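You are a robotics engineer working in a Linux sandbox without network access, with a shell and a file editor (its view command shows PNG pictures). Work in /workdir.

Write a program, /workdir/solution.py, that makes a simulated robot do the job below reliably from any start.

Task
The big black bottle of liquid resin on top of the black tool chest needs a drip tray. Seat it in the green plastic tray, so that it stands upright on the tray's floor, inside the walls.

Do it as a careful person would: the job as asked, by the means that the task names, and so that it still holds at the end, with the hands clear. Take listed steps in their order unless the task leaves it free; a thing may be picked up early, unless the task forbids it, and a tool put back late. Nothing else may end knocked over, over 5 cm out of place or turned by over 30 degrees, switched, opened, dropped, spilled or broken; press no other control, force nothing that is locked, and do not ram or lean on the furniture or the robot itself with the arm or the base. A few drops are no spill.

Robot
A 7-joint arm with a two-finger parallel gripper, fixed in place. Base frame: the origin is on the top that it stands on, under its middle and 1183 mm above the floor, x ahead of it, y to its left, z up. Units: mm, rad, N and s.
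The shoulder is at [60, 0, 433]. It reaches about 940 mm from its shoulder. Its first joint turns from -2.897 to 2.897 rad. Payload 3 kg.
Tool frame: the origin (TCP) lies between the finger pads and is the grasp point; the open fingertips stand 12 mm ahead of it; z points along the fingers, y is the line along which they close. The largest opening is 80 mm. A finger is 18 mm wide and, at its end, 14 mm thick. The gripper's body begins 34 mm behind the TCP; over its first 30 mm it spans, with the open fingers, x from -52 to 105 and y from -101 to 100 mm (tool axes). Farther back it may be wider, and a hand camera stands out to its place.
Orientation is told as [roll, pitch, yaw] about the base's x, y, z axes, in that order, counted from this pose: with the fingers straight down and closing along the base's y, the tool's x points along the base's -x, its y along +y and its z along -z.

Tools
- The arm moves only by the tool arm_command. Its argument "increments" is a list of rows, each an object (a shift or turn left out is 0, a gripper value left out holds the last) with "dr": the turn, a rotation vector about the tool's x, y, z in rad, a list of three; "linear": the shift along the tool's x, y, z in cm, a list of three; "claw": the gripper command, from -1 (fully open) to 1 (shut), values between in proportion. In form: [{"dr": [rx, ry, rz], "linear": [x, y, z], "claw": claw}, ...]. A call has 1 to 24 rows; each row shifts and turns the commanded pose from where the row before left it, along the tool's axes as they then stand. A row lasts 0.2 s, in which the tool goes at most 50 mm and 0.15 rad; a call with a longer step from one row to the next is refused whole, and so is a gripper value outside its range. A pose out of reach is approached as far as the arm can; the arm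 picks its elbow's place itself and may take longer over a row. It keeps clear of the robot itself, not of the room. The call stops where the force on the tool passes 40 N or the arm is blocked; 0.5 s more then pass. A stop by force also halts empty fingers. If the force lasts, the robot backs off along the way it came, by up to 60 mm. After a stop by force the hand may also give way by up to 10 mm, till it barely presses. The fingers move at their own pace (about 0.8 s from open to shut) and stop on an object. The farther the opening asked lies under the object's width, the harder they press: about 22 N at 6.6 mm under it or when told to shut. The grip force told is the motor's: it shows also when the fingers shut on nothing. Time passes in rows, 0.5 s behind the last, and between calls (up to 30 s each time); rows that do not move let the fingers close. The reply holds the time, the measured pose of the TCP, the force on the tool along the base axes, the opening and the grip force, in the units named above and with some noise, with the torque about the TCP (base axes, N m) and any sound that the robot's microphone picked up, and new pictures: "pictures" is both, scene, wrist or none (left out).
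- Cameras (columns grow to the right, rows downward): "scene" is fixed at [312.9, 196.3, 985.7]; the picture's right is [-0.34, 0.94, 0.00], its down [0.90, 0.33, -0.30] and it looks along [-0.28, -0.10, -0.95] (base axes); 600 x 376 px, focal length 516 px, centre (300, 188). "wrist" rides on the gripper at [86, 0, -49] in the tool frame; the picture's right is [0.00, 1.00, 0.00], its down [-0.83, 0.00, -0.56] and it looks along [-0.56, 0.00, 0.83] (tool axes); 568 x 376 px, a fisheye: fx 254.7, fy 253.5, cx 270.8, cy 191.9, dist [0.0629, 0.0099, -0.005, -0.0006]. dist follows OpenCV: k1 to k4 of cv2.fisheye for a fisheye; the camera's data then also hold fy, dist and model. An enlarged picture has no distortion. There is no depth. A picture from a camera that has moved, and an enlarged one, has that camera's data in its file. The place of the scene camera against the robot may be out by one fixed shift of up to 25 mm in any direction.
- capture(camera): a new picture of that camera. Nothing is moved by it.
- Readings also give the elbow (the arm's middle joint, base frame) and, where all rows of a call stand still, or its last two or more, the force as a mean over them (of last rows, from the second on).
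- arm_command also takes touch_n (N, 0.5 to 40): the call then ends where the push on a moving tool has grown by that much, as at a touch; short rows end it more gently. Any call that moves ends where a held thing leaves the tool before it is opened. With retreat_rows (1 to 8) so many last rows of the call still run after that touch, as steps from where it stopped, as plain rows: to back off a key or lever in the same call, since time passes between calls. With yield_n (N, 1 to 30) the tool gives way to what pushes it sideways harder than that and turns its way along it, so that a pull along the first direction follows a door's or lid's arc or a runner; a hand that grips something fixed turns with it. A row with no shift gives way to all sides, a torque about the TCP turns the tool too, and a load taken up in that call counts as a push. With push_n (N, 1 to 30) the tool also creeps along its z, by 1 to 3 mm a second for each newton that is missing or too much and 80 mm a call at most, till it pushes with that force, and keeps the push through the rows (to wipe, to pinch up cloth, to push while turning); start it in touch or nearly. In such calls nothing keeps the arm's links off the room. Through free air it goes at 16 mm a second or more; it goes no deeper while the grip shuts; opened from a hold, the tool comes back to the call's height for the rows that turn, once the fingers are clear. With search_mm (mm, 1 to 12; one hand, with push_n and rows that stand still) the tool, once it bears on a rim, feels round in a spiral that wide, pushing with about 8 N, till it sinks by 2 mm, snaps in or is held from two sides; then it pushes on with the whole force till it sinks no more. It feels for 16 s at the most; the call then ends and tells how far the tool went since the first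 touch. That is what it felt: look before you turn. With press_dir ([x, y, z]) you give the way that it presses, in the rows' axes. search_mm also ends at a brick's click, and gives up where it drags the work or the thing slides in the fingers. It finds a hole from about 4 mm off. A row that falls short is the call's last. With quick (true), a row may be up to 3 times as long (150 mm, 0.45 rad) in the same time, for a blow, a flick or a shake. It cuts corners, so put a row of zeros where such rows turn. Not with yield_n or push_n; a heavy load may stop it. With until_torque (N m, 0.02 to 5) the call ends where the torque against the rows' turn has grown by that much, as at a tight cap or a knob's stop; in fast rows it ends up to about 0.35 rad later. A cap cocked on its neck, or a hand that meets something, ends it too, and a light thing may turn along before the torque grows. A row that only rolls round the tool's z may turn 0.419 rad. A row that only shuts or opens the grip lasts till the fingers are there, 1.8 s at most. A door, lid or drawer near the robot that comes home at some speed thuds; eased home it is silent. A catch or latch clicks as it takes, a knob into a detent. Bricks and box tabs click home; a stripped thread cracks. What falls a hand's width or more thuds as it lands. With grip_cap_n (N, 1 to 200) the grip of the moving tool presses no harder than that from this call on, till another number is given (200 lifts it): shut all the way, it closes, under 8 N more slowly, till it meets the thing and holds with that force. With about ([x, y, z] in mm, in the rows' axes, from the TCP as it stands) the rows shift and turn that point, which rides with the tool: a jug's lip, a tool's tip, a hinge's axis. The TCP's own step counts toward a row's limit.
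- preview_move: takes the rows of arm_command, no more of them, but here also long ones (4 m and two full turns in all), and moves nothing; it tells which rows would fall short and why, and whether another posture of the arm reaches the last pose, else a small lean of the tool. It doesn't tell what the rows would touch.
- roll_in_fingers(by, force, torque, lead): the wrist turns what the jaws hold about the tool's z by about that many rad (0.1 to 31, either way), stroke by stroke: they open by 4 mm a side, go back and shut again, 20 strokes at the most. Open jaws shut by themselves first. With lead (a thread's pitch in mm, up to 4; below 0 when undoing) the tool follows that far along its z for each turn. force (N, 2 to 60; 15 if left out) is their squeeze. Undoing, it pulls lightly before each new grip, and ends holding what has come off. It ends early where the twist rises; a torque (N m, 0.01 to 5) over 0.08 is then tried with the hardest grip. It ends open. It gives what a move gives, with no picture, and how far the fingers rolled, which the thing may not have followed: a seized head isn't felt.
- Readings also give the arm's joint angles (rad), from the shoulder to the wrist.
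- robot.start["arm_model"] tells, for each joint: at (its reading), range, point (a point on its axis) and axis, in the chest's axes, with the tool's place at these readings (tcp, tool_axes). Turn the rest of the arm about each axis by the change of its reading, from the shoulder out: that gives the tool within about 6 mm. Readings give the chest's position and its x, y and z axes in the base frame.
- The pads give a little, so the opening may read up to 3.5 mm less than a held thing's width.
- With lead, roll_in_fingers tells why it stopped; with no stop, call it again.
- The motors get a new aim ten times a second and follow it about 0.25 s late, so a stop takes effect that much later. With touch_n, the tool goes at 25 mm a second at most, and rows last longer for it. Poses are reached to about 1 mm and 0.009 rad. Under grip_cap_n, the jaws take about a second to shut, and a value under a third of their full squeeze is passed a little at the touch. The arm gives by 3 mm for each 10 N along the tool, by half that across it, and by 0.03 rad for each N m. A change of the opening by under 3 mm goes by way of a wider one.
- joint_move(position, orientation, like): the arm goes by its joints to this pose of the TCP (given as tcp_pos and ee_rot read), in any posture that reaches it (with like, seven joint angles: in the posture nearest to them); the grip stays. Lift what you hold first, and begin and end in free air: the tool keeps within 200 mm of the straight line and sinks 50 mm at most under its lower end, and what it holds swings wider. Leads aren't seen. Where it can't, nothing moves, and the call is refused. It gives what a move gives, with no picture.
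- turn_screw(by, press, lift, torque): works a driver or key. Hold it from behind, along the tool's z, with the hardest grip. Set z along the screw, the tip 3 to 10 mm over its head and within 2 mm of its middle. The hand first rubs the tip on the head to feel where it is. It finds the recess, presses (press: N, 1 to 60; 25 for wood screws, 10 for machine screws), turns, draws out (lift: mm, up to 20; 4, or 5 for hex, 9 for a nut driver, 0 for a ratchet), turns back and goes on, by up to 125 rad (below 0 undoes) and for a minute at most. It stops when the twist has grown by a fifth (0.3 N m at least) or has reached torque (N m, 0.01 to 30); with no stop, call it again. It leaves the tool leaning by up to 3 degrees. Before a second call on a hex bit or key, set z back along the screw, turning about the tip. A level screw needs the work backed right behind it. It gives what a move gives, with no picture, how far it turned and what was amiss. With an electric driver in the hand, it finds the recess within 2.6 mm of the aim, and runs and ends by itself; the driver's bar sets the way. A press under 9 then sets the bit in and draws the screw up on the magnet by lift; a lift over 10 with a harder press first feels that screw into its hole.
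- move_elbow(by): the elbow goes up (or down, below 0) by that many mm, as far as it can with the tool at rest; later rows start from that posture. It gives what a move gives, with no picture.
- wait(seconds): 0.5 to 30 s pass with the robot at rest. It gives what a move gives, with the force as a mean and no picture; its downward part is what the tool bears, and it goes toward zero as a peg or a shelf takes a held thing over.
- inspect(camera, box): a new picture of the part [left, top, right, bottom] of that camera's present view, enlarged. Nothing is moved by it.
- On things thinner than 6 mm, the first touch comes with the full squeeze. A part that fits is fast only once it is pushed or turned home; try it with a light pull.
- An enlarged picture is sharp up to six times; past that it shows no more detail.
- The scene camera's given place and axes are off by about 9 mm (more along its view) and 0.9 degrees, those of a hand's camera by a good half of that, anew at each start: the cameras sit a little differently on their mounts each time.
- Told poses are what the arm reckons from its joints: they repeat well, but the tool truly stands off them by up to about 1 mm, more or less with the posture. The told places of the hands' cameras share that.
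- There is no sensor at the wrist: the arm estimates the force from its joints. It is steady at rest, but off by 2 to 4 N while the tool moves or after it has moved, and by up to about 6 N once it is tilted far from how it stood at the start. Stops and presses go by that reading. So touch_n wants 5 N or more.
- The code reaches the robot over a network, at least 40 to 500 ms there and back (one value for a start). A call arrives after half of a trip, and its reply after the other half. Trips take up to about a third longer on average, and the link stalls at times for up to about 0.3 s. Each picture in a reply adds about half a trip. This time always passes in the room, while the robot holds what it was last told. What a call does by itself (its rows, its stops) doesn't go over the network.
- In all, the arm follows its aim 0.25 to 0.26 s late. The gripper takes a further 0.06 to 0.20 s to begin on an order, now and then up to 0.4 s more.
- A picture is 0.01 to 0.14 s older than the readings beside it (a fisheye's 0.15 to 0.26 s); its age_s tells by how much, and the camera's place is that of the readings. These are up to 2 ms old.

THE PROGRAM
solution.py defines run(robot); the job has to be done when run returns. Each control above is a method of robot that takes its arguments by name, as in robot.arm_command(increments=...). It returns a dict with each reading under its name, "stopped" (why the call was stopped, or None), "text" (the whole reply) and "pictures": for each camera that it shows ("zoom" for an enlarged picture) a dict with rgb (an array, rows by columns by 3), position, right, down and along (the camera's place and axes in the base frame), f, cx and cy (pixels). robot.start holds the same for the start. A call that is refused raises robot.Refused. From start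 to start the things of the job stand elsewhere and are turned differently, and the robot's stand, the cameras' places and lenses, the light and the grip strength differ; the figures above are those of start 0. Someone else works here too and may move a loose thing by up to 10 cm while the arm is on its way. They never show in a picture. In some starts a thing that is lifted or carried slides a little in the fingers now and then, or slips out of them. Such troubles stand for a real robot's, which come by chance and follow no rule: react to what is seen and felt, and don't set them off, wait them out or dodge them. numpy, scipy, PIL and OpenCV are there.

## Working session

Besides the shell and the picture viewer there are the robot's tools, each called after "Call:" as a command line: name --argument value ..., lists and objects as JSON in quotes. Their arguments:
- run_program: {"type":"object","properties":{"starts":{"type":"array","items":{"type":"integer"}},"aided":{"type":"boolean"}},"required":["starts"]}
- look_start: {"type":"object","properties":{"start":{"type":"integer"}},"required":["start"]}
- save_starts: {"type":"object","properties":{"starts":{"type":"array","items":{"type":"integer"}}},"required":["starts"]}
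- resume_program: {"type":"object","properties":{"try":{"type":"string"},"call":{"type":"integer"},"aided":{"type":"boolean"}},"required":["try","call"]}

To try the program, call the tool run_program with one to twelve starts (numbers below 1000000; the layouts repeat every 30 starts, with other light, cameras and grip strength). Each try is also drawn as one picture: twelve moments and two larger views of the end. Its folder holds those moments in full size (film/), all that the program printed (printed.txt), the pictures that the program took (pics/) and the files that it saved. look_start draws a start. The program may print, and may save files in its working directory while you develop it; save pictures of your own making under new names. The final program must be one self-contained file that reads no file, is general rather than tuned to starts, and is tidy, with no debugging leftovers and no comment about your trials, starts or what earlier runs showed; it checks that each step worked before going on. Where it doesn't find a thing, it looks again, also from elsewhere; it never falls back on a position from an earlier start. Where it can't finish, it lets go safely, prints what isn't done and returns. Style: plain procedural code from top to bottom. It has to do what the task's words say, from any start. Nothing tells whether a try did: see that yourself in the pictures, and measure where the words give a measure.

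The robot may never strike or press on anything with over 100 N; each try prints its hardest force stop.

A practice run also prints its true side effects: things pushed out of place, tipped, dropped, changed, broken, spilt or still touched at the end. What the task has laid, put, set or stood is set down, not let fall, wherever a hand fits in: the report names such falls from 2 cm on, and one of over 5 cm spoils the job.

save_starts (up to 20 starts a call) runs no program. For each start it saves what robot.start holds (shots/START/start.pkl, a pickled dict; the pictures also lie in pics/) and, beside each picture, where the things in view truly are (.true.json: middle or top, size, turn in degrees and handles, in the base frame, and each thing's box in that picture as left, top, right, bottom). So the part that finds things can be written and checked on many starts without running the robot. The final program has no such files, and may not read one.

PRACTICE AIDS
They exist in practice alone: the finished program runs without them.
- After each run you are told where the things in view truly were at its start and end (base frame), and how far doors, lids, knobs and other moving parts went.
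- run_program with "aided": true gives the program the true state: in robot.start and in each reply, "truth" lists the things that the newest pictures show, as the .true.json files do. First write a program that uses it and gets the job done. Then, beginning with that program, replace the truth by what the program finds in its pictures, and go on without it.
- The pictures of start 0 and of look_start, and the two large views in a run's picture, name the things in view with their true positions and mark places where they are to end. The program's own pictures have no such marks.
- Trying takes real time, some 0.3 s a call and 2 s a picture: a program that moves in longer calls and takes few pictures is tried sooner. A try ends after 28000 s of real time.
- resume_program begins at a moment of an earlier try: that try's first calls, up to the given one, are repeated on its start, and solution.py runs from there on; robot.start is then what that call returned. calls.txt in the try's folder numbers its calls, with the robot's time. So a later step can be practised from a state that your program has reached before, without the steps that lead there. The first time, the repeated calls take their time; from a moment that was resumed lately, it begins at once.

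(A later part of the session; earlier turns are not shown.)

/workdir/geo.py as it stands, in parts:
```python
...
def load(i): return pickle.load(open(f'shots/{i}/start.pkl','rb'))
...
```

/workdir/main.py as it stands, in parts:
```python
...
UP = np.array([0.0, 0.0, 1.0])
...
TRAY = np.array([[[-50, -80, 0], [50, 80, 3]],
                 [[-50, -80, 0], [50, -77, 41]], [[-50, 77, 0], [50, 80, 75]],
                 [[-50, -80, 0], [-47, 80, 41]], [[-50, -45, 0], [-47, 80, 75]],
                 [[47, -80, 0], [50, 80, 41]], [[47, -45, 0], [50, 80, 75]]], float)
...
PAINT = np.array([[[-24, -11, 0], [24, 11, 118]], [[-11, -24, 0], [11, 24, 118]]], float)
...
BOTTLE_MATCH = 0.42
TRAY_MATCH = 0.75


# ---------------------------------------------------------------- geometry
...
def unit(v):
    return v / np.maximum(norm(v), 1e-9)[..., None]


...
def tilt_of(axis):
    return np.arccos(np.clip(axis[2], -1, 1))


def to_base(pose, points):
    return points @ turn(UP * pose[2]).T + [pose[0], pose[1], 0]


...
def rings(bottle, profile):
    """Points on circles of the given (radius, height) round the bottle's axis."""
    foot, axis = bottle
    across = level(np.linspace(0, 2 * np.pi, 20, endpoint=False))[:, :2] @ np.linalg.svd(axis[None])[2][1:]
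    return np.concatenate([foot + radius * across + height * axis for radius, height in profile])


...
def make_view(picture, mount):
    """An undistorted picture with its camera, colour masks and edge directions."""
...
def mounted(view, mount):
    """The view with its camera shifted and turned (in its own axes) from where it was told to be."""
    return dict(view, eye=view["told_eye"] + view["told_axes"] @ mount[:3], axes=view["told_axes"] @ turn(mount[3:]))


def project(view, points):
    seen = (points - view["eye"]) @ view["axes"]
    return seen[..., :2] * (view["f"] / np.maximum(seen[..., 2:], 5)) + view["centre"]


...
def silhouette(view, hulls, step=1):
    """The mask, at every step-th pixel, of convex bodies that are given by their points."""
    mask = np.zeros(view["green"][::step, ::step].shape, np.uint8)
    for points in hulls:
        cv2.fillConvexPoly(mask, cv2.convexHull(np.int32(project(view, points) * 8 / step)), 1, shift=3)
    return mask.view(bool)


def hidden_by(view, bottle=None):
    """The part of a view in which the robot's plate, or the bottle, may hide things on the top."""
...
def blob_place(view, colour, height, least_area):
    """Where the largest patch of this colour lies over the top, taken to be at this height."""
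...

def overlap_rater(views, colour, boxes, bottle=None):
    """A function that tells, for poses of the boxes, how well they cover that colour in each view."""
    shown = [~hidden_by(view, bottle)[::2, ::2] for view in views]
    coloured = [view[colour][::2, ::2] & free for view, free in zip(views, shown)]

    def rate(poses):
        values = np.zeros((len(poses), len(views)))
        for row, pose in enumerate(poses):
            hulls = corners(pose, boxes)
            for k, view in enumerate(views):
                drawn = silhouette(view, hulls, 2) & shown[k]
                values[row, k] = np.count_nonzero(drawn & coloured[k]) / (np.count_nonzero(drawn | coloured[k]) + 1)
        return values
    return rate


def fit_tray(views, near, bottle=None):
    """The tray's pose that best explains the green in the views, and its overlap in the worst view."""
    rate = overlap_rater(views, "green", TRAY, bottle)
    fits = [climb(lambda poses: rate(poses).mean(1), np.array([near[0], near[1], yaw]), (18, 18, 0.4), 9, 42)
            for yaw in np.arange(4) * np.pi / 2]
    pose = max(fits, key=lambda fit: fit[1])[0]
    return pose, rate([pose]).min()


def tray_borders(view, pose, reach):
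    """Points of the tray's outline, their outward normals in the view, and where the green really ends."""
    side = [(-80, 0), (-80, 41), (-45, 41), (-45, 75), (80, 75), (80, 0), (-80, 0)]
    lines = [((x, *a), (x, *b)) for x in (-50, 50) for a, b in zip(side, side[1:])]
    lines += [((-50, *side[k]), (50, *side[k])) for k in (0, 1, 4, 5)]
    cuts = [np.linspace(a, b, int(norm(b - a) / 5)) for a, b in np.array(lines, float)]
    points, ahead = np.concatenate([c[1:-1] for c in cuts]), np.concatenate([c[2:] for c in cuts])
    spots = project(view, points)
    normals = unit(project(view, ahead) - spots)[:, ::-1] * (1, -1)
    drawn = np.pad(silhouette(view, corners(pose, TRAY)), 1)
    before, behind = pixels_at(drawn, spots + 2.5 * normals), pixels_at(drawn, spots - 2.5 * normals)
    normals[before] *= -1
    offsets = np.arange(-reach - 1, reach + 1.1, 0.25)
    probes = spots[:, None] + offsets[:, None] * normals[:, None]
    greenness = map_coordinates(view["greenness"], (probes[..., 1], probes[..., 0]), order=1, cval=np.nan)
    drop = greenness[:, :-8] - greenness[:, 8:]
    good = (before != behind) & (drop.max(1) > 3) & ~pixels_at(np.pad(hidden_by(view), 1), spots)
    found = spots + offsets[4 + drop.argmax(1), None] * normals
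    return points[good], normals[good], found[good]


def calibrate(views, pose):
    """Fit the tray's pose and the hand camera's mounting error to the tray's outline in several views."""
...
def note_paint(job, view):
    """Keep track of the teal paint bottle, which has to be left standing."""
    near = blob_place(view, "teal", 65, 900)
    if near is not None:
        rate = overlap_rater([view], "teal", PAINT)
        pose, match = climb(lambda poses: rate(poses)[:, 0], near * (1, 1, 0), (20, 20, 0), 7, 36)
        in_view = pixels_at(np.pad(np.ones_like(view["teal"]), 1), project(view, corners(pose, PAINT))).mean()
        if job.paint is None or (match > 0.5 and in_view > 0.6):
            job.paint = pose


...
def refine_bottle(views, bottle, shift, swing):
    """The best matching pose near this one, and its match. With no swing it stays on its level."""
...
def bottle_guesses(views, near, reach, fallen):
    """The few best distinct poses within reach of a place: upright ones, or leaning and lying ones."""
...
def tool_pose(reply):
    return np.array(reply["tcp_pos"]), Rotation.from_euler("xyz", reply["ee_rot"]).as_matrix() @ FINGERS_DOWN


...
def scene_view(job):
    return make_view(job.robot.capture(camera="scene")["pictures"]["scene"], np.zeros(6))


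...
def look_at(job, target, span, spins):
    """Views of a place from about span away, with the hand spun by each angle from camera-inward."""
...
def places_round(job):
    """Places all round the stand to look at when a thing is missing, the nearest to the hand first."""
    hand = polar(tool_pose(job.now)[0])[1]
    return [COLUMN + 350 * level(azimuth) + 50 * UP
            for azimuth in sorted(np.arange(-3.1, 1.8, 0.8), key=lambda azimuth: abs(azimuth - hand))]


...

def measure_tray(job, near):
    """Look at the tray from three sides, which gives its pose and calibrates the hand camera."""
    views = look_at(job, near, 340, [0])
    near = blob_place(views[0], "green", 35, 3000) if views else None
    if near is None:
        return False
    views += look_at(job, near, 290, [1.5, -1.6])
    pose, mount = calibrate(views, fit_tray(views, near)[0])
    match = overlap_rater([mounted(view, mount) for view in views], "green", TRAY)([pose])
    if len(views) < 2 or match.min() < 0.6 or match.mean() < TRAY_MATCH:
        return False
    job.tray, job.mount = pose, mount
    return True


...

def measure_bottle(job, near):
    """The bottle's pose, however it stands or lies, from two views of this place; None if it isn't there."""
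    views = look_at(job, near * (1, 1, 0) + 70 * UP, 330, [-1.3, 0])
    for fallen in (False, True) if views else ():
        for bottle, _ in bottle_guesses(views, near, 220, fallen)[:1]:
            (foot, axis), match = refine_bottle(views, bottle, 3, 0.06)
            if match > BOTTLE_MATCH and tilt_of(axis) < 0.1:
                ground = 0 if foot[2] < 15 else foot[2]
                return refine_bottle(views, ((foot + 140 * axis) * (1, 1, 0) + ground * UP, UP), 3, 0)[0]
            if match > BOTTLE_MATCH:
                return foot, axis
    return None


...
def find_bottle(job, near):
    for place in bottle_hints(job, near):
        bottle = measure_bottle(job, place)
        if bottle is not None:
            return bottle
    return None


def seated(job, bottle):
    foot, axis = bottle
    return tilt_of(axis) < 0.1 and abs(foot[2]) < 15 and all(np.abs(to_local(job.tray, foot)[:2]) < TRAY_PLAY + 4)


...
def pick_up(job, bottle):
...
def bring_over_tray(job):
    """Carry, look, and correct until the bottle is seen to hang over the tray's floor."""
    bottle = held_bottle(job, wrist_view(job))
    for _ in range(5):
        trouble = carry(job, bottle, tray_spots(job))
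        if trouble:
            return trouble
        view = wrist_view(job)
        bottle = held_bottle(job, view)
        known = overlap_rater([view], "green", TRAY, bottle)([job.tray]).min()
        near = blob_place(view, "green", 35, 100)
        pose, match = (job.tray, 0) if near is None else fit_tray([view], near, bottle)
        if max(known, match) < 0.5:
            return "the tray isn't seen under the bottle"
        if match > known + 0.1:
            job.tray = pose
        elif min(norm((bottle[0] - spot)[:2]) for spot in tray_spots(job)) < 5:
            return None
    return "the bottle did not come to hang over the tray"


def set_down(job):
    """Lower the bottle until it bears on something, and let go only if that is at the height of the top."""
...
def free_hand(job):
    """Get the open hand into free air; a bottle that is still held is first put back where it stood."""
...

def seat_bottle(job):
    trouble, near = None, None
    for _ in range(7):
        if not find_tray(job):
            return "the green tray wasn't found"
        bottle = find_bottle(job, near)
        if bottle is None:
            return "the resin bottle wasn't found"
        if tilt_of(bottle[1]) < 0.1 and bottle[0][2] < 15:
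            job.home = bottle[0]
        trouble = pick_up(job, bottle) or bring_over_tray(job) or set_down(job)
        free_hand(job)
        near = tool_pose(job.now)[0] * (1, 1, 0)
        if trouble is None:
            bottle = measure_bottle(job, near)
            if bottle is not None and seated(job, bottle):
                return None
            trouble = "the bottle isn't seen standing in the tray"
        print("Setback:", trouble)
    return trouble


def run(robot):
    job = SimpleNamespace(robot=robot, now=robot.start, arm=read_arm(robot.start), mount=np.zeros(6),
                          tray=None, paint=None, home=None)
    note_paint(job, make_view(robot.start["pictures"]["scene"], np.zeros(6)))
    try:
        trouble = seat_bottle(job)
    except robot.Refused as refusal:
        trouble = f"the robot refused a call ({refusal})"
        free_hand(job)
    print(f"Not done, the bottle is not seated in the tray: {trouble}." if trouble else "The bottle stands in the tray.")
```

```bash
cd /workdir && python3 - <<'E'
s=open('main.py').read()
s=s.replace('''    spots = project(view, points)
    normals = unit(project(view, ahead) - spots)''','''    spots = project(view, to_base(pose, points))
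    normals = unit(project(view, to_base(pose, ahead)) - spots)''')
open('main.py','w').write(s)
E
cat > off.py <<'E'
import pickle,glob,sys,numpy as np
from main import *
np.set_printoptions(precision=2,suppress=True,linewidth=200)
def tr(e,n):
    for x in e['truth'] or []:
        if x['name'].startswith(n): return x
def groups(log,name):
    G=[];cur=[]
    for i,e in enumerate(log):
        if name in e['stack'] and 'wrist_view' in e['stack']: cur.append(i)
        elif cur: G.append(cur);cur=[]
    if cur:G.append(cur)
    return G
if __name__=='__main__':
  for d in sorted(glob.glob(sys.argv[1])):
    log=pickle.load(open(d+'/log.pkl','rb'))
    g=groups(log,'measure_tray')[0][:3]
    views=[make_view(log[i]['pic'],np.zeros(6)) for i in g]
    near=blob_place(views[0],'green',35,3000)
    p0,m0=fit_tray(views,near)
    pose,mount=calibrate(views,p0)
    t=tr(log[g[0]],'parts')
    print(d,'tray err',p0[:2]-t['centre'][:2],pose[:2]-t['centre'][:2],'mount',mount*[1,1,1,1000,1000,1000],m0,overlap_rater([mounted(v,mount) for v in views],'green',TRAY)([pose]))
    for g in groups(log,'measure_bottle'):
        views=[make_view(log[i]['pic'],mount) for i in g[:2]]
        t=tr(log[g[0]],'resin');c=np.array(t['centre'])
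        gs=bottle_guesses(views,c,220,False)
        b,m=refine_bottle(views,gs[0][0],3,.06)
        print('   ',g,c,t['tilt'],'upright err',gs[0][0][0][:2]-c[:2],'%.2f %.2f'%(gs[0][1],gs[1][1]),'free',b[0]+88*b[1]-c,b[1],'%.2f'%m)
    for g in groups(log,'pick_up'):
        v=make_view(log[g[0]]['pic'],mount);c=np.array(tr(log[g[0]],'resin')['centre'])
        b,m=refine_bottle([v],(c*(1,1,0),UP),4,0);print('    pick',b[0][:2]-c[:2],'%.2f'%m)
    for g in groups(log,'bring_over_tray'):
      for i in g:
        v=make_view(log[i]['pic'],mount);t=tr(log[i],'resin');c=np.array(t['centre'])
        b,m=refine_bottle([v],(np.array(log[i]['now']['tcp_pos'])-158*UP,UP),4,.1);print('    held',b[0]+88*b[1]-c,b[1],t['tilt'],'%.2f'%m)
E
python3 off.py 'runs/007*'
```

```text
runs/007_start0 tray err [ 1.54 -0.63] [0.79 1.56] mount [ 2.19  3.18  5.95 -1.84  0.96  0.95] 0.8775141242937853 [[0.98 0.97 0.93]]
    [6, 7] [300.  27.  88.] 0 upright err [ 1.32 -1.1 ] 0.70 0.16 free [ 0.89 -1.17  1.37] [ 0.01 -0.    1.  ] 0.72
    [11, 12] [132. 293.  90.] 0 upright err [0.85 1.4 ] 0.55 0.14 free [0.66 0.97 3.05] [0. 0. 1.] 0.74
    pick [ 2.79 -2.22] 0.62
    held [ 1.87 -2.29  2.89] [ 0.01 -0.02  1.  ] 1 0.65
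    held [1.83 0.86 2.67] [-0. -0.  1.] 1 0.62
runs/007_start1 tray err [2.5  1.88] [1.17 0.21] mount [-0.16 -6.48 -4.12 -6.55 -3.59  4.  ] 0.8746126340882002 [[0.98 0.96 0.93]]
    [6, 7] [236. 156.  88.] 0 upright err [-0.13 -0.56] 0.70 0.14 free [-0.86  0.48  0.75] [ 0.02 -0.02  1.  ] 0.72
    [11, 12] [337. 352.  90.] 0 upright err [0.6  0.81] 0.63 0.18 free [ 1.73 -0.59 -0.52] [-0.02  0.02  1.  ] 0.68
    pick [ 0.22 -1.12] 0.67
    held [ 0.73 -0.61 -0.18] [-0.01  0.01  1.  ] 1 0.64
    held [ 1.68 -0.84  0.26] [-0.   -0.01  1.  ] 1 0.66
runs/007_start15 tray err [3.38 2.89] [ 0.32 -0.84] mount [ 0.71 -5.71  5.99  1.66 -9.37 -2.71] 0.7590607452782032 [[0.97 0.91 0.89]]
    [6, 7] [-264.   23.   88.] 0 upright err [0.46 1.18] 0.72 0.18 free [ 1.01  0.58 -0.66] [-0. -0.  1.] 0.73
    [12, 13] [362. 208.  90.] 0 upright err [-0.09 -0.15] 0.70 0.15 free [-0.32  0.01 -0.32] [0. 0. 1.] 0.73
    pick [0.77 0.46] 0.69
    held [ 1.12 -0.66  1.3 ] [ 0.01 -0.02  1.  ] 1 0.63
    held [-0.12  0.01  1.22] [-0.03 -0.01  1.  ] 1 0.76
    held [-0.56  0.35  1.85] [-0.  0.  1.] 1 0.75
runs/007_start22 tray err [ 2.63 -0.3 ] [0.41 0.14] mount [  2.69  -9.97  12.16 -32.54 -14.17  -5.71] 0.9225688909132316 [[0.96 0.97 0.93]]
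    [6, 7] [  17. -355.   88.] 0 upright err [-0.89  2.35] 0.60 0.15 free [ 3.44  0.39 -3.77] [-0.02  0.03  1.  ] 0.75
    [11, 12] [ 206. -151.   90.] 0 upright err [-2.04  1.97] 0.69 0.19 free [-0.84  1.74 -2.96] [-0.02  0.01  1.  ] 0.71
    pick [1.8  4.94] 0.59
    held [1.13 5.67 3.16] [0.02 0.03 1.  ] 0 0.58
    held [-3.27  4.8   2.61] [-0.01  0.04  1.  ] 1 0.54
runs/007_start4 tray err [-2.37 -3.11] [ 0.14 -0.42] mount [ -1.16  -7.01  -2.95 -14.99  13.71   0.62] 0.7099554234769688 [[0.97 0.94 0.72]]
    [6, 7] [  26. -178.   88.] 0 upright err [-1.39 -0.57] 0.41 0.15 free [ 0.08  0.11 -3.17] [-0.02  0.01  1.  ] 0.51
    [13, 14] [  25. -178.   88.] 0 upright err [0.03 0.78] 0.65 0.20 free [ 3.13  0.88 -1.73] [-0.03  0.01  1.  ] 0.68
    [18, 19] [ 167. -185.   90.] 0 upright err [0.13 0.56] 0.60 0.21 free [ 0.27 -0.11 -0.7 ] [-0.    0.01  1.  ] 0.63
    pick [-0.02  1.79] 0.63
    pick [0.12 2.38] 0.61
    held [0.46 2.6  0.67] [-0.    0.01  1.  ] 0 0.60
    held [-2.05  1.77  1.1 ] [-0.01  0.01  1.  ] 1 0.64
runs/007_start8 tray err [0.86 0.8 ] [-0.32 -0.22] mount [ 0.51 -5.81  7.18 -4.62  1.19  2.96] 0.8904968644476604 [[0.98 0.92 0.98]]
    [6, 7] [206.  70.  88.] 0 upright err [-1.34 -0.65] 0.62 0.15 free [-1.34  0.23 -1.14] [-0.   -0.01  1.  ] 0.66
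    [13, 14] [206.  69.  88.] 0 upright err [-0.64 -0.31] 0.65 0.14 free [-1.31  0.82 -1.44] [ 0.01 -0.02  1.  ] 0.66
    [21, 22] [266. 165.  88.] 0 upright err [-1.03 -0.05] 0.57 0.14 free [ 0.42 -0.17 -1.96] [-0.02 -0.    1.  ] 0.61
    [26, 27] [370. 402.  90.] 0 upright err [-0.46 -0.67] 0.66 0.12 free [-0.45 -0.52 -0.31] [ 0.   -0.01  1.  ] 0.69
    pick [-1.79 -1.1 ] 0.61
    pick [-1.07 -1.03] 0.68
    pick [-1.49 -1.92] 0.56
    held [-2.02 -1.63  0.83] [ 0.   -0.01  1.  ] 0 0.58
    held [-1.4  -2.42 -1.06] [-0.01 -0.01  1.  ] 0 0.59
    held [-0.38 -1.96 -0.31] [-0.02 -0.02  1.  ] 1 0.63
```

```bash
cd /workdir && cat > showcal.py <<'E'
from off import *
L=[]
for d in sys.argv[1:]:
    log=pickle.load(open(d+'/log.pkl','rb'))
    g=groups(log,'measure_tray')[0][:3]
    views=[make_view(log[i]['pic'],np.zeros(6)) for i in g]
    near=blob_place(views[0],'green',35,3000)
    p0,m0=fit_tray(views,near);pose,mount=calibrate(views,p0)
    for i,v in zip(g,views):
        v=mounted(v,mount);im=(255*(log[i]['pic']['rgb'][...,::-1]/255.)**.6).astype('u1')
        im=cv2.resize(im,None,fx=2,fy=2)
        P,N,F=tray_borders(v,pose,3)
        S=project(v,to_base(pose,P));r=((S-F)*N).sum(1);print(d,i,len(P),r.mean(),r.std())
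        for f in F: cv2.circle(im,tuple(np.int32(f*2+1)),2,(0,0,255),-1)
        for f in S: cv2.circle(im,tuple(np.int32(f*2+1)),1,(0,255,255),-1)
        c=np.int32(np.clip(S.mean(0)*2,300,836));L.append(im[c[1]-300:c[1]+300,c[0]-300:c[0]+300])
cv2.imwrite('/tmp/o.png',np.vstack([np.hstack(L[j:j+3]) for j in range(0,len(L),3)]))
E
python3 showcal.py runs/007_start22 runs/007_start4
```

```text
runs/007_start22 2 86 -0.5436046511627883 0.6231855761359908
runs/007_start22 3 107 -0.09579439252336583 0.65624681558024
runs/007_start22 4 118 0.5550847457627157 1.0246617844338548
runs/007_start4 2 94 -0.20478723404255447 0.5346538524734396
runs/007_start4 3 113 -0.13053097345132758 0.7241850356468323
runs/007_start4 4 108 0.24537037037037135 0.5389692252705642
```

View /tmp/o.png

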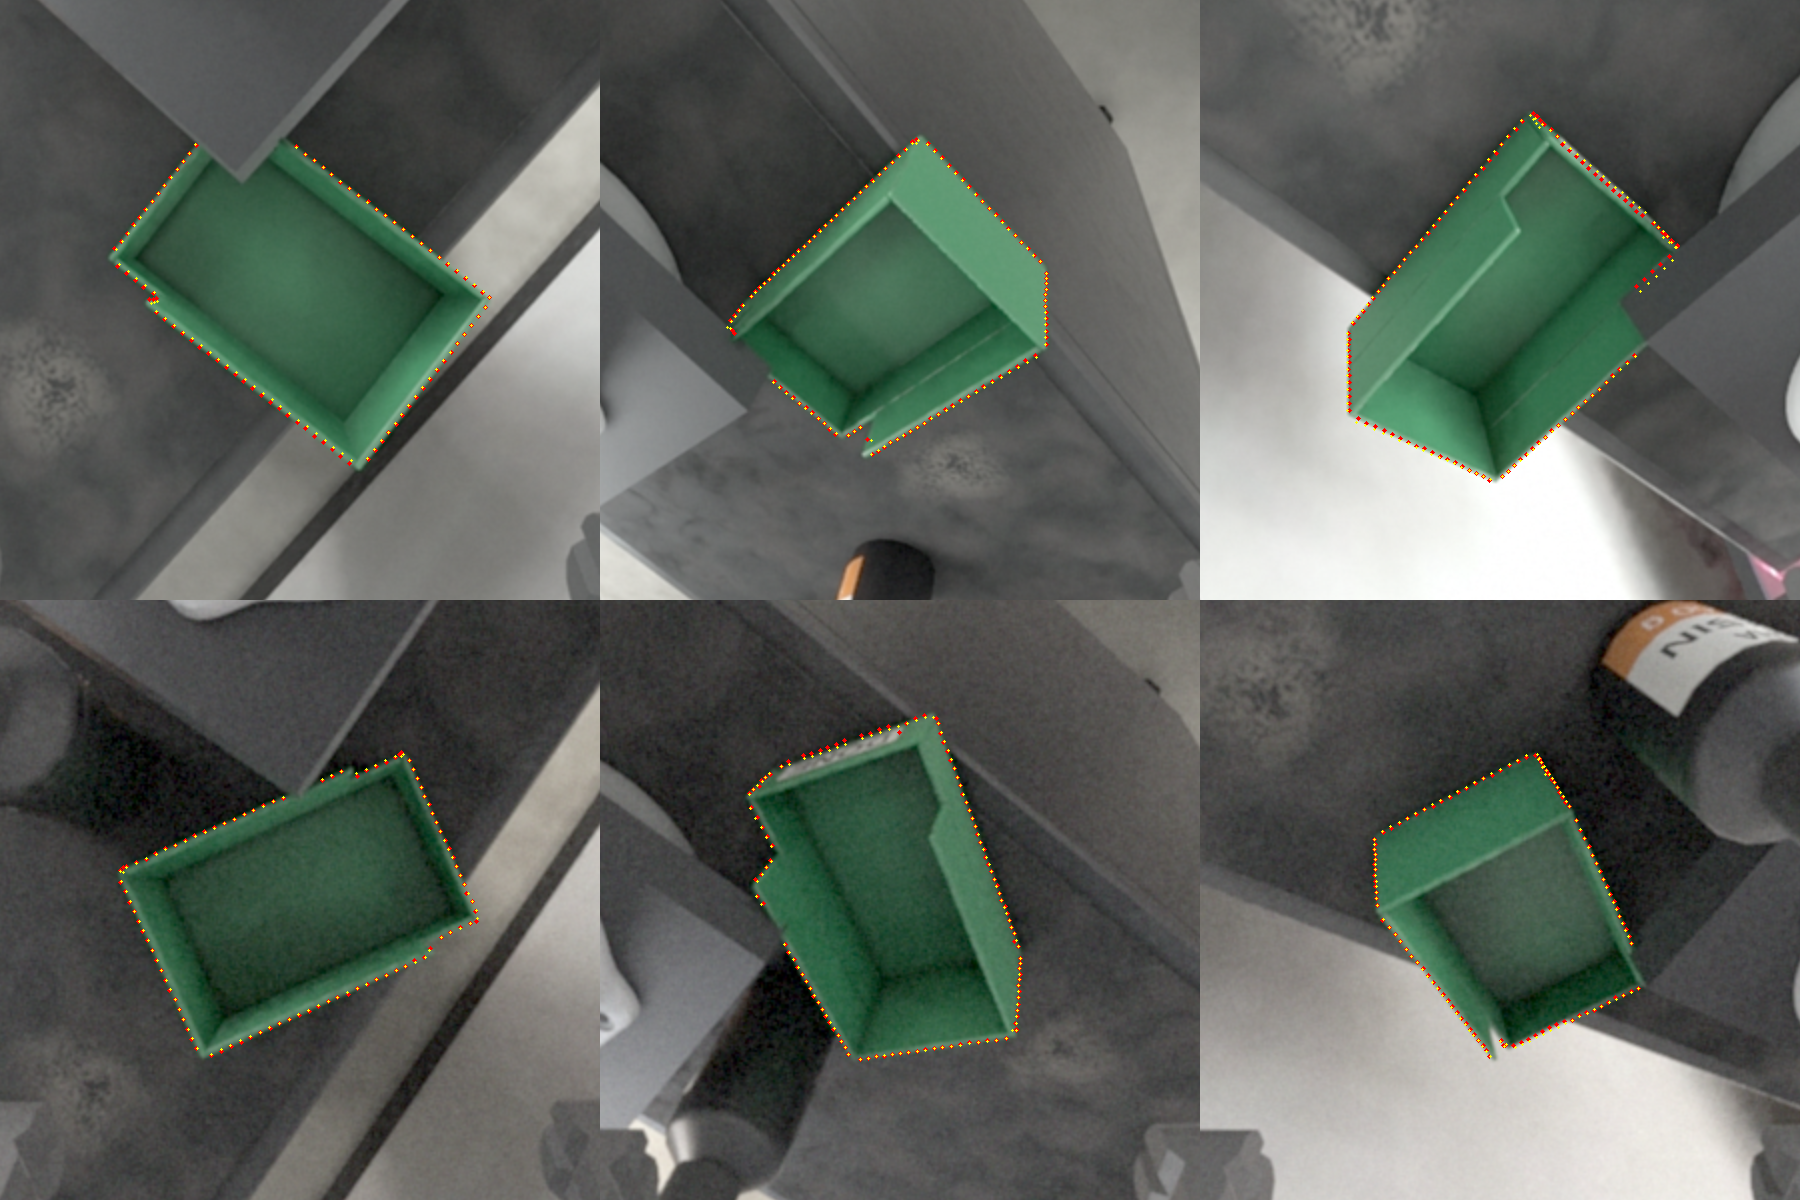

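```bash
cd /workdir && cp main.py main_v1.py && python3 - <<'E'
s=open('main.py').read()
def rep(a,b):
    global s
    assert s.count(a)==1,(s.count(a),a)
    s=s.replace(a,b)
rep('''def overlap_rater(views, colour, boxes, bottle=None):
    """A function that tells, for poses of the boxes, how well they cover that colour in each view."""
    shown = [~hidden_by(view, bottle)[::2, ::2] for view in views]
''','''def overlap_rater(views, colour, boxes, near, bottle=None):
    """A function that tells, for poses of the boxes near a place, how well they cover that colour in each view."""
    region = rings((near * (1, 1, 0), UP), [(170, 0), (boxes[..., :2].max() + 60, boxes[..., 2].max())])
    shown = [silhouette(view, [region], 2) & ~hidden_by(view, bottle)[::2, ::2] for view in views]
''')
rep('rate = overlap_rater(views, "green", TRAY, bottle)','rate = overlap_rater(views, "green", TRAY, near, bottle)')
rep('overlap_rater([view], "teal", PAINT)','overlap_rater([view], "teal", PAINT, near)')
a=s.index('def measure_tray');b=s.index('def measure_bottle')
s=s[:a]+'''def measure_tray(job, near, bottle):
    """Look at the tray from three sides for its pose; the first time, this also calibrates the hand camera."""
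    views = look_at(job, near * (1, 1, 0) + 35 * UP, 340, [0])
    near = blob_place(views[0], "green", 35, 1500) if views else None
    if near is None:
        return False
    views += look_at(job, near, 290, [1.5, -1.6])
    pose, mount = fit_tray(views, near, bottle)[0], job.mount
    if job.tray is None:
        pose, mount = calibrate(views, pose)
    match = overlap_rater([mounted(view, mount) for view in views], "green", TRAY, pose, bottle)([pose])
    if len(views) < 2 or match.min() < 0.55 or match.mean() < TRAY_MATCH:
        return False
    job.tray, job.mount = pose, mount
    return True


def find_tray(job, bottle=None):
    """Look for the tray where it last was, where the scene camera shows green, and then all round."""
    if job.tray is not None and measure_tray(job, job.tray, bottle):
        return True
    for place in places_round(job):
        near = blob_place(scene_view(job), "green", 35, 1500)
        if (near is not None and measure_tray(job, near, bottle)) or measure_tray(job, place, bottle):
            return True
    return False


'''+s[b:]
rep('known = overlap_rater([view], "green", TRAY, bottle)([job.tray]).min()','known = overlap_rater([view], "green", TRAY, job.tray, bottle)([job.tray]).min()')
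a=s.index('def seat_bottle');b=s.index('def run(')
s=s[:a]+'''def seat_bottle(job):
    if not find_tray(job):
        return "the green tray wasn't found"
    bottle = find_bottle(job, None)
    for _ in range(ATTEMPTS):
        if bottle is None:
            return "the resin bottle wasn't found"
        if tilt_of(bottle[1]) < 0.1 and bottle[0][2] < 15:
            job.home = bottle[0]
        trouble = pick_up(job, bottle) or bring_over_tray(job) or set_down(job)
        free_hand(job)
        bottle = find_bottle(job, tool_pose(job.now)[0])
        if not find_tray(job, bottle):
            return "the green tray wasn't found again"
        if trouble is None and bottle is not None and seated(job, bottle):
            return None
        print("Setback:", trouble or "the bottle isn't seen standing in the tray")
    return f"{ATTEMPTS} attempts failed"


'''+s[b:]
rep('TRAY_MATCH = 0.75\n','TRAY_MATCH = 0.75\nATTEMPTS = 8\n')
open('main.py','w').write(s)
E
sed -i "s/'green',TRAY)/'green',TRAY,pose)/" off.py; python3 off.py 'runs/007_start4' | head -3; cat main.py harness.py > solution.py
```

```text
runs/007_start4 tray err [-2.37 -3.11] [ 0.14 -0.42] mount [ -1.16  -7.01  -2.95 -14.99  13.71   0.62] 0.7099554234769688 [[0.97 0.94 0.72]]
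    [6, 7] [  26. -178.   88.] 0 upright err [-1.39 -0.57] 0.41 0.15 free [ 0.08  0.11 -3.17] [-0.02  0.01  1.  ] 0.51
    [13, 14] [  25. -178.   88.] 0 upright err [0.03 0.78] 0.65 0.20 free [ 3.13  0.88 -1.73] [-0.03  0.01  1.  ] 0.68
```

Call:
run_program --starts '[2,3,5,6,9,12,14,16,17,18,21,23]' --aided true

```text
start 2: the program ran to its end; ended at 65 s after 38 calls; force stops 0; side effects: none; picture: runs/008_start2/film.png
truly, at the start (base frame, mm): resin bottle middle [79.0, -225.0, 88.0], turned -154.0 degrees; parts bin middle [287.0, -143.0, 38.0], turned 52.0 degrees
truly, at the end (base frame, mm): resin bottle middle [288.0, -142.0, 90.0], turned -101.0 degrees; parts bin middle [287.0, -143.0, 38.0], turned 52.0 degrees; acrylic paint bottle middle [134.0, -320.0, 75.0], turned -26.0 degrees
truly, parts that move: tool chest sixth drawer slides from 0 (shut) to 360 (open) mm: 0 at the start, 0 to 0 on the way, 0 at the end
The bottle stands in the tray.

start 3: the program ran to its end; ended at 306 s after 112 calls; force stops 0; side effects: none; picture: runs/008_start3/film.png
truly, at the start (base frame, mm): resin bottle middle [85.0, -240.0, 88.0], turned 135.0 degrees; parts bin middle [480.0, -36.0, 38.0], turned 107.0 degrees; acrylic paint bottle middle [498.0, -232.0, 75.0], turned 19.0 degrees
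truly, at the end (base frame, mm): resin bottle middle [230.0, -157.0, 36.0], turned -94.0 degrees; parts bin middle [480.0, -36.0, 38.0], turned 107.0 degrees; acrylic paint bottle middle [498.0, -232.0, 75.0], turned 19.0 degrees
truly, parts that move: tool chest sixth drawer slides from 0 (shut) to 360 (open) mm: 0 at the start, 0 to 0 on the way, 0 at the end
Setback: the bottle slipped out while it was lifted
Setback: the bottle slipped out while it was carried
Setback: the hand can't get at the bottle's cap
Setback: the hand can't get at the bottle's cap
Setback: the hand can't get at the bottle's cap
Setback: the hand can't get at the bottle's cap
Setback: the hand can't get at the bottle's cap
Setback: the hand can't get at the bottle's cap
Not done, the bottle is not seated in the tray: 8 attempts failed.

start 5: the program ran to its end; ended at 82 s after 39 calls; force stops 0; side effects: none; picture: runs/008_start5/film.png
truly, at the start (base frame, mm): resin bottle middle [85.0, -209.0, 88.0], turned -128.0 degrees; parts bin middle [223.0, 284.0, 38.0], turned 138.0 degrees; acrylic paint bottle middle [409.0, 81.0, 75.0], turned 64.0 degrees
truly, at the end (base frame, mm): resin bottle middle [226.0, 286.0, 90.0], turned 15.0 degrees; parts bin middle [223.0, 284.0, 38.0], turned 138.0 degrees; acrylic paint bottle middle [409.0, 81.0, 75.0], turned 64.0 degrees
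truly, parts that move: tool chest sixth drawer slides from 0 (shut) to 360 (open) mm: 0 at the start, 0 to 0 on the way, 0 at the end
The bottle stands in the tray.

start 6: the program ran to its end; ended at 156 s after 78 calls; force stops 0; side effects: none; picture: runs/008_start6/film.png
truly, at the start (base frame, mm): resin bottle middle [282.0, -179.0, 88.0], turned -144.0 degrees; parts bin middle [341.0, 40.0, 38.0], turned 20.0 degrees; acrylic paint bottle middle [514.0, -232.0, 75.0], turned 19.0 degrees
truly, at the end (base frame, mm): resin bottle middle [343.0, 41.0, 90.0], turned -93.0 degrees; parts bin middle [341.0, 40.0, 38.0], turned 20.0 degrees; acrylic paint bottle middle [514.0, -232.0, 75.0], turned 19.0 degrees
truly, parts that move: tool chest sixth drawer slides from 0 (shut) to 360 (open) mm: 0 at the start, 0 to 0 on the way, 0 at the end
Setback: the bottle did not come down on a floor
Setback: the bottle slipped out while it was lifted
The bottle stands in the tray.

start 9: the program ran to its end; ended at 107 s after 48 calls; force stops 0; side effects: none; picture: runs/008_start9/film.png
truly, at the start (base frame, mm): resin bottle middle [191.0, -128.0, 88.0], turned -159.0 degrees; parts bin middle [512.0, 114.0, 38.0], turned -30.0 degrees; acrylic paint bottle middle [473.0, -180.0, 75.0], turned 19.0 degrees
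truly, at the end (base frame, mm): resin bottle middle [507.0, 115.0, 90.0], turned -95.0 degrees; parts bin middle [512.0, 114.0, 38.0], turned -30.0 degrees; acrylic paint bottle middle [473.0, -180.0, 75.0], turned 19.0 degrees
truly, parts that move: tool chest sixth drawer slides from 0 (shut) to 360 (open) mm: 0 at the start, 0 to 0 on the way, 0 at the end
The bottle stands in the tray.

start 12: the program ran to its end; ended at 76 s after 37 calls; force stops 0; side effects: none; picture: runs/008_start12/film.png
truly, at the start (base frame, mm): resin bottle middle [0.0, -310.0, 88.0], turned -159.0 degrees; parts bin middle [252.0, -358.0, 38.0], turned 127.0 degrees; acrylic paint bottle middle [215.0, -543.0, 75.0], turned -26.0 degrees
truly, at the end (base frame, mm): resin bottle middle [250.0, -362.0, 90.0], turned -120.0 degrees; parts bin middle [252.0, -358.0, 38.0], turned 127.0 degrees; acrylic paint bottle middle [215.0, -543.0, 75.0], turned -26.0 degrees; tool chest sixth drawer middle [44.0, -299.0, -146.0], slid to 0.0 (shut 0.0, open 360.0)
truly, parts that move: tool chest sixth drawer slides from 0 (shut) to 360 (open) mm: 0 at the start, 0 to 0 on the way, 0 at the end
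The bottle stands in the tray.

start 14: the program ran to its end; ended at 88 s after 46 calls; force stops 0; side effects: none; picture: runs/008_start14/film.png
truly, at the start (base frame, mm): resin bottle middle [253.0, 120.0, 88.0], turned 120.0 degrees; parts bin middle [110.0, 380.0, 38.0], turned -108.0 degrees
truly, at the end (base frame, mm): resin bottle middle [111.0, 380.0, 90.0], turned 171.0 degrees; parts bin middle [110.0, 380.0, 38.0], turned -108.0 degrees; acrylic paint bottle middle [352.0, 236.0, 75.0], turned 64.0 degrees
truly, parts that move: tool chest sixth drawer slides from 0 (shut) to 360 (open) mm: 0 at the start, 0 to 0 on the way, 0 at the end
REFUSED joint_move it found no way there; nothing moved
REFUSED joint_move it found no way there; nothing moved
REFUSED joint_move it found no way there; nothing moved
The bottle stands in the tray.

start 16: the program ran to its end; ended at 66 s after 36 calls; force stops 0; side effects: none; picture: runs/008_start16/film.png
truly, at the start (base frame, mm): resin bottle middle [-4.0, -229.0, 88.0], turned -77.0 degrees; parts bin middle [120.0, -388.0, 38.0], turned 157.0 degrees; acrylic paint bottle middle [213.0, -541.0, 75.0], turned -26.0 degrees
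truly, at the end (base frame, mm): resin bottle middle [120.0, -390.0, 90.0], turned -53.0 degrees; parts bin middle [119.0, -388.0, 38.0], turned 157.0 degrees; acrylic paint bottle middle [213.0, -541.0, 75.0], turned -26.0 degrees; tool chest sixth drawer middle [44.0, -299.0, -146.0], slid to 0.0 (shut 0.0, open 360.0)
truly, parts that move: tool chest sixth drawer slides from 0 (shut) to 360 (open) mm: 0 at the start, 0 to 0 on the way, 0 at the end
The bottle stands in the tray.

start 17: the program ran to its end; ended at 65 s after 37 calls; force stops 0; side effects: none; picture: runs/008_start17/film.png
truly, at the start (base frame, mm): resin bottle middle [233.0, 247.0, 88.0], turned -149.0 degrees; parts bin middle [150.0, 464.0, 38.0], turned -12.0 degrees; acrylic paint bottle middle [475.0, 358.0, 75.0], turned 64.0 degrees
truly, at the end (base frame, mm): resin bottle middle [150.0, 465.0, 90.0], turned -125.0 degrees; parts bin middle [150.0, 464.0, 38.0], turned -12.0 degrees; acrylic paint bottle middle [475.0, 358.0, 75.0], turned 64.0 degrees
truly, parts that move: tool chest sixth drawer slides from 0 (shut) to 360 (open) mm: 0 at the start, 0 to 0 on the way, 0 at the end
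The bottle stands in the tray.

start 18: the program ran to its end; ended at 200 s after 97 calls; force stops 0; side effects: none; picture: runs/008_start18/film.png
truly, at the start (base frame, mm): resin bottle middle [50.0, -292.0, 88.0], turned 41.0 degrees; parts bin middle [314.0, -376.0, 38.0], turned 161.0 degrees
truly, at the end (base frame, mm): resin bottle middle [314.0, -376.0, 90.0], turned 73.0 degrees; parts bin middle [314.0, -376.0, 38.0], turned 161.0 degrees; acrylic paint bottle middle [214.0, -596.0, 75.0], turned -26.0 degrees
truly, parts that move: tool chest sixth drawer slides from 0 (shut) to 360 (open) mm: 0 at the start, 0 to 0 on the way, 0 at the end; tool chest fifth drawer slides from 0 (shut) to 360 (open) mm: 0 at the start, 0 to 0 on the way, 0 at the end
Setback: the bottle slipped out while it was lifted
Setback: the bottle slipped out while it was lifted
Setback: the bottle slipped out while it was lifted
The bottle stands in the tray.

start 21: the program ran to its end; ended at 110 s after 46 calls; force stops 0; side effects: none; picture: runs/008_start21/film.png
truly, at the start (base frame, mm): resin bottle middle [328.0, 185.0, 88.0], turned 57.0 degrees; parts bin middle [212.0, 328.0, 38.0], turned -162.0 degrees
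truly, at the end (base frame, mm): resin bottle middle [215.0, 329.0, 90.0], turned 87.0 degrees; parts bin middle [212.0, 328.0, 38.0], turned -162.0 degrees; acrylic paint bottle middle [439.0, 300.0, 75.0], turned 64.0 degrees
truly, parts that move: tool chest sixth drawer slides from 0 (shut) to 360 (open) mm: 0 at the start, 0 to 0 on the way, 0 at the end
The bottle stands in the tray.

start 23: the program ran to its end; ended at 148 s after 78 calls; force stops 0; side effects: none; picture: runs/008_start23/film.png
truly, at the start (base frame, mm): resin bottle middle [274.0, 79.0, 88.0], turned -78.0 degrees; parts bin middle [296.0, 348.0, 38.0], turned -51.0 degrees
truly, at the end (base frame, mm): resin bottle middle [295.0, 349.0, 90.0], turned -46.0 degrees; parts bin middle [296.0, 348.0, 38.0], turned -51.0 degrees; acrylic paint bottle middle [436.0, 303.0, 75.0], turned 64.0 degrees
truly, parts that move: tool chest sixth drawer slides from 0 (shut) to 360 (open) mm: 0 at the start, 0 to 0 on the way, 0 at the end; tool chest fifth drawer slides from 0 (shut) to 360 (open) mm: 0 at the start, 0 to 0 on the way, 0 at the end
Setback: the bottle slipped out while it was lifted
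Setback: the bottle slipped out while it was lifted
The bottle stands in the tray.
```

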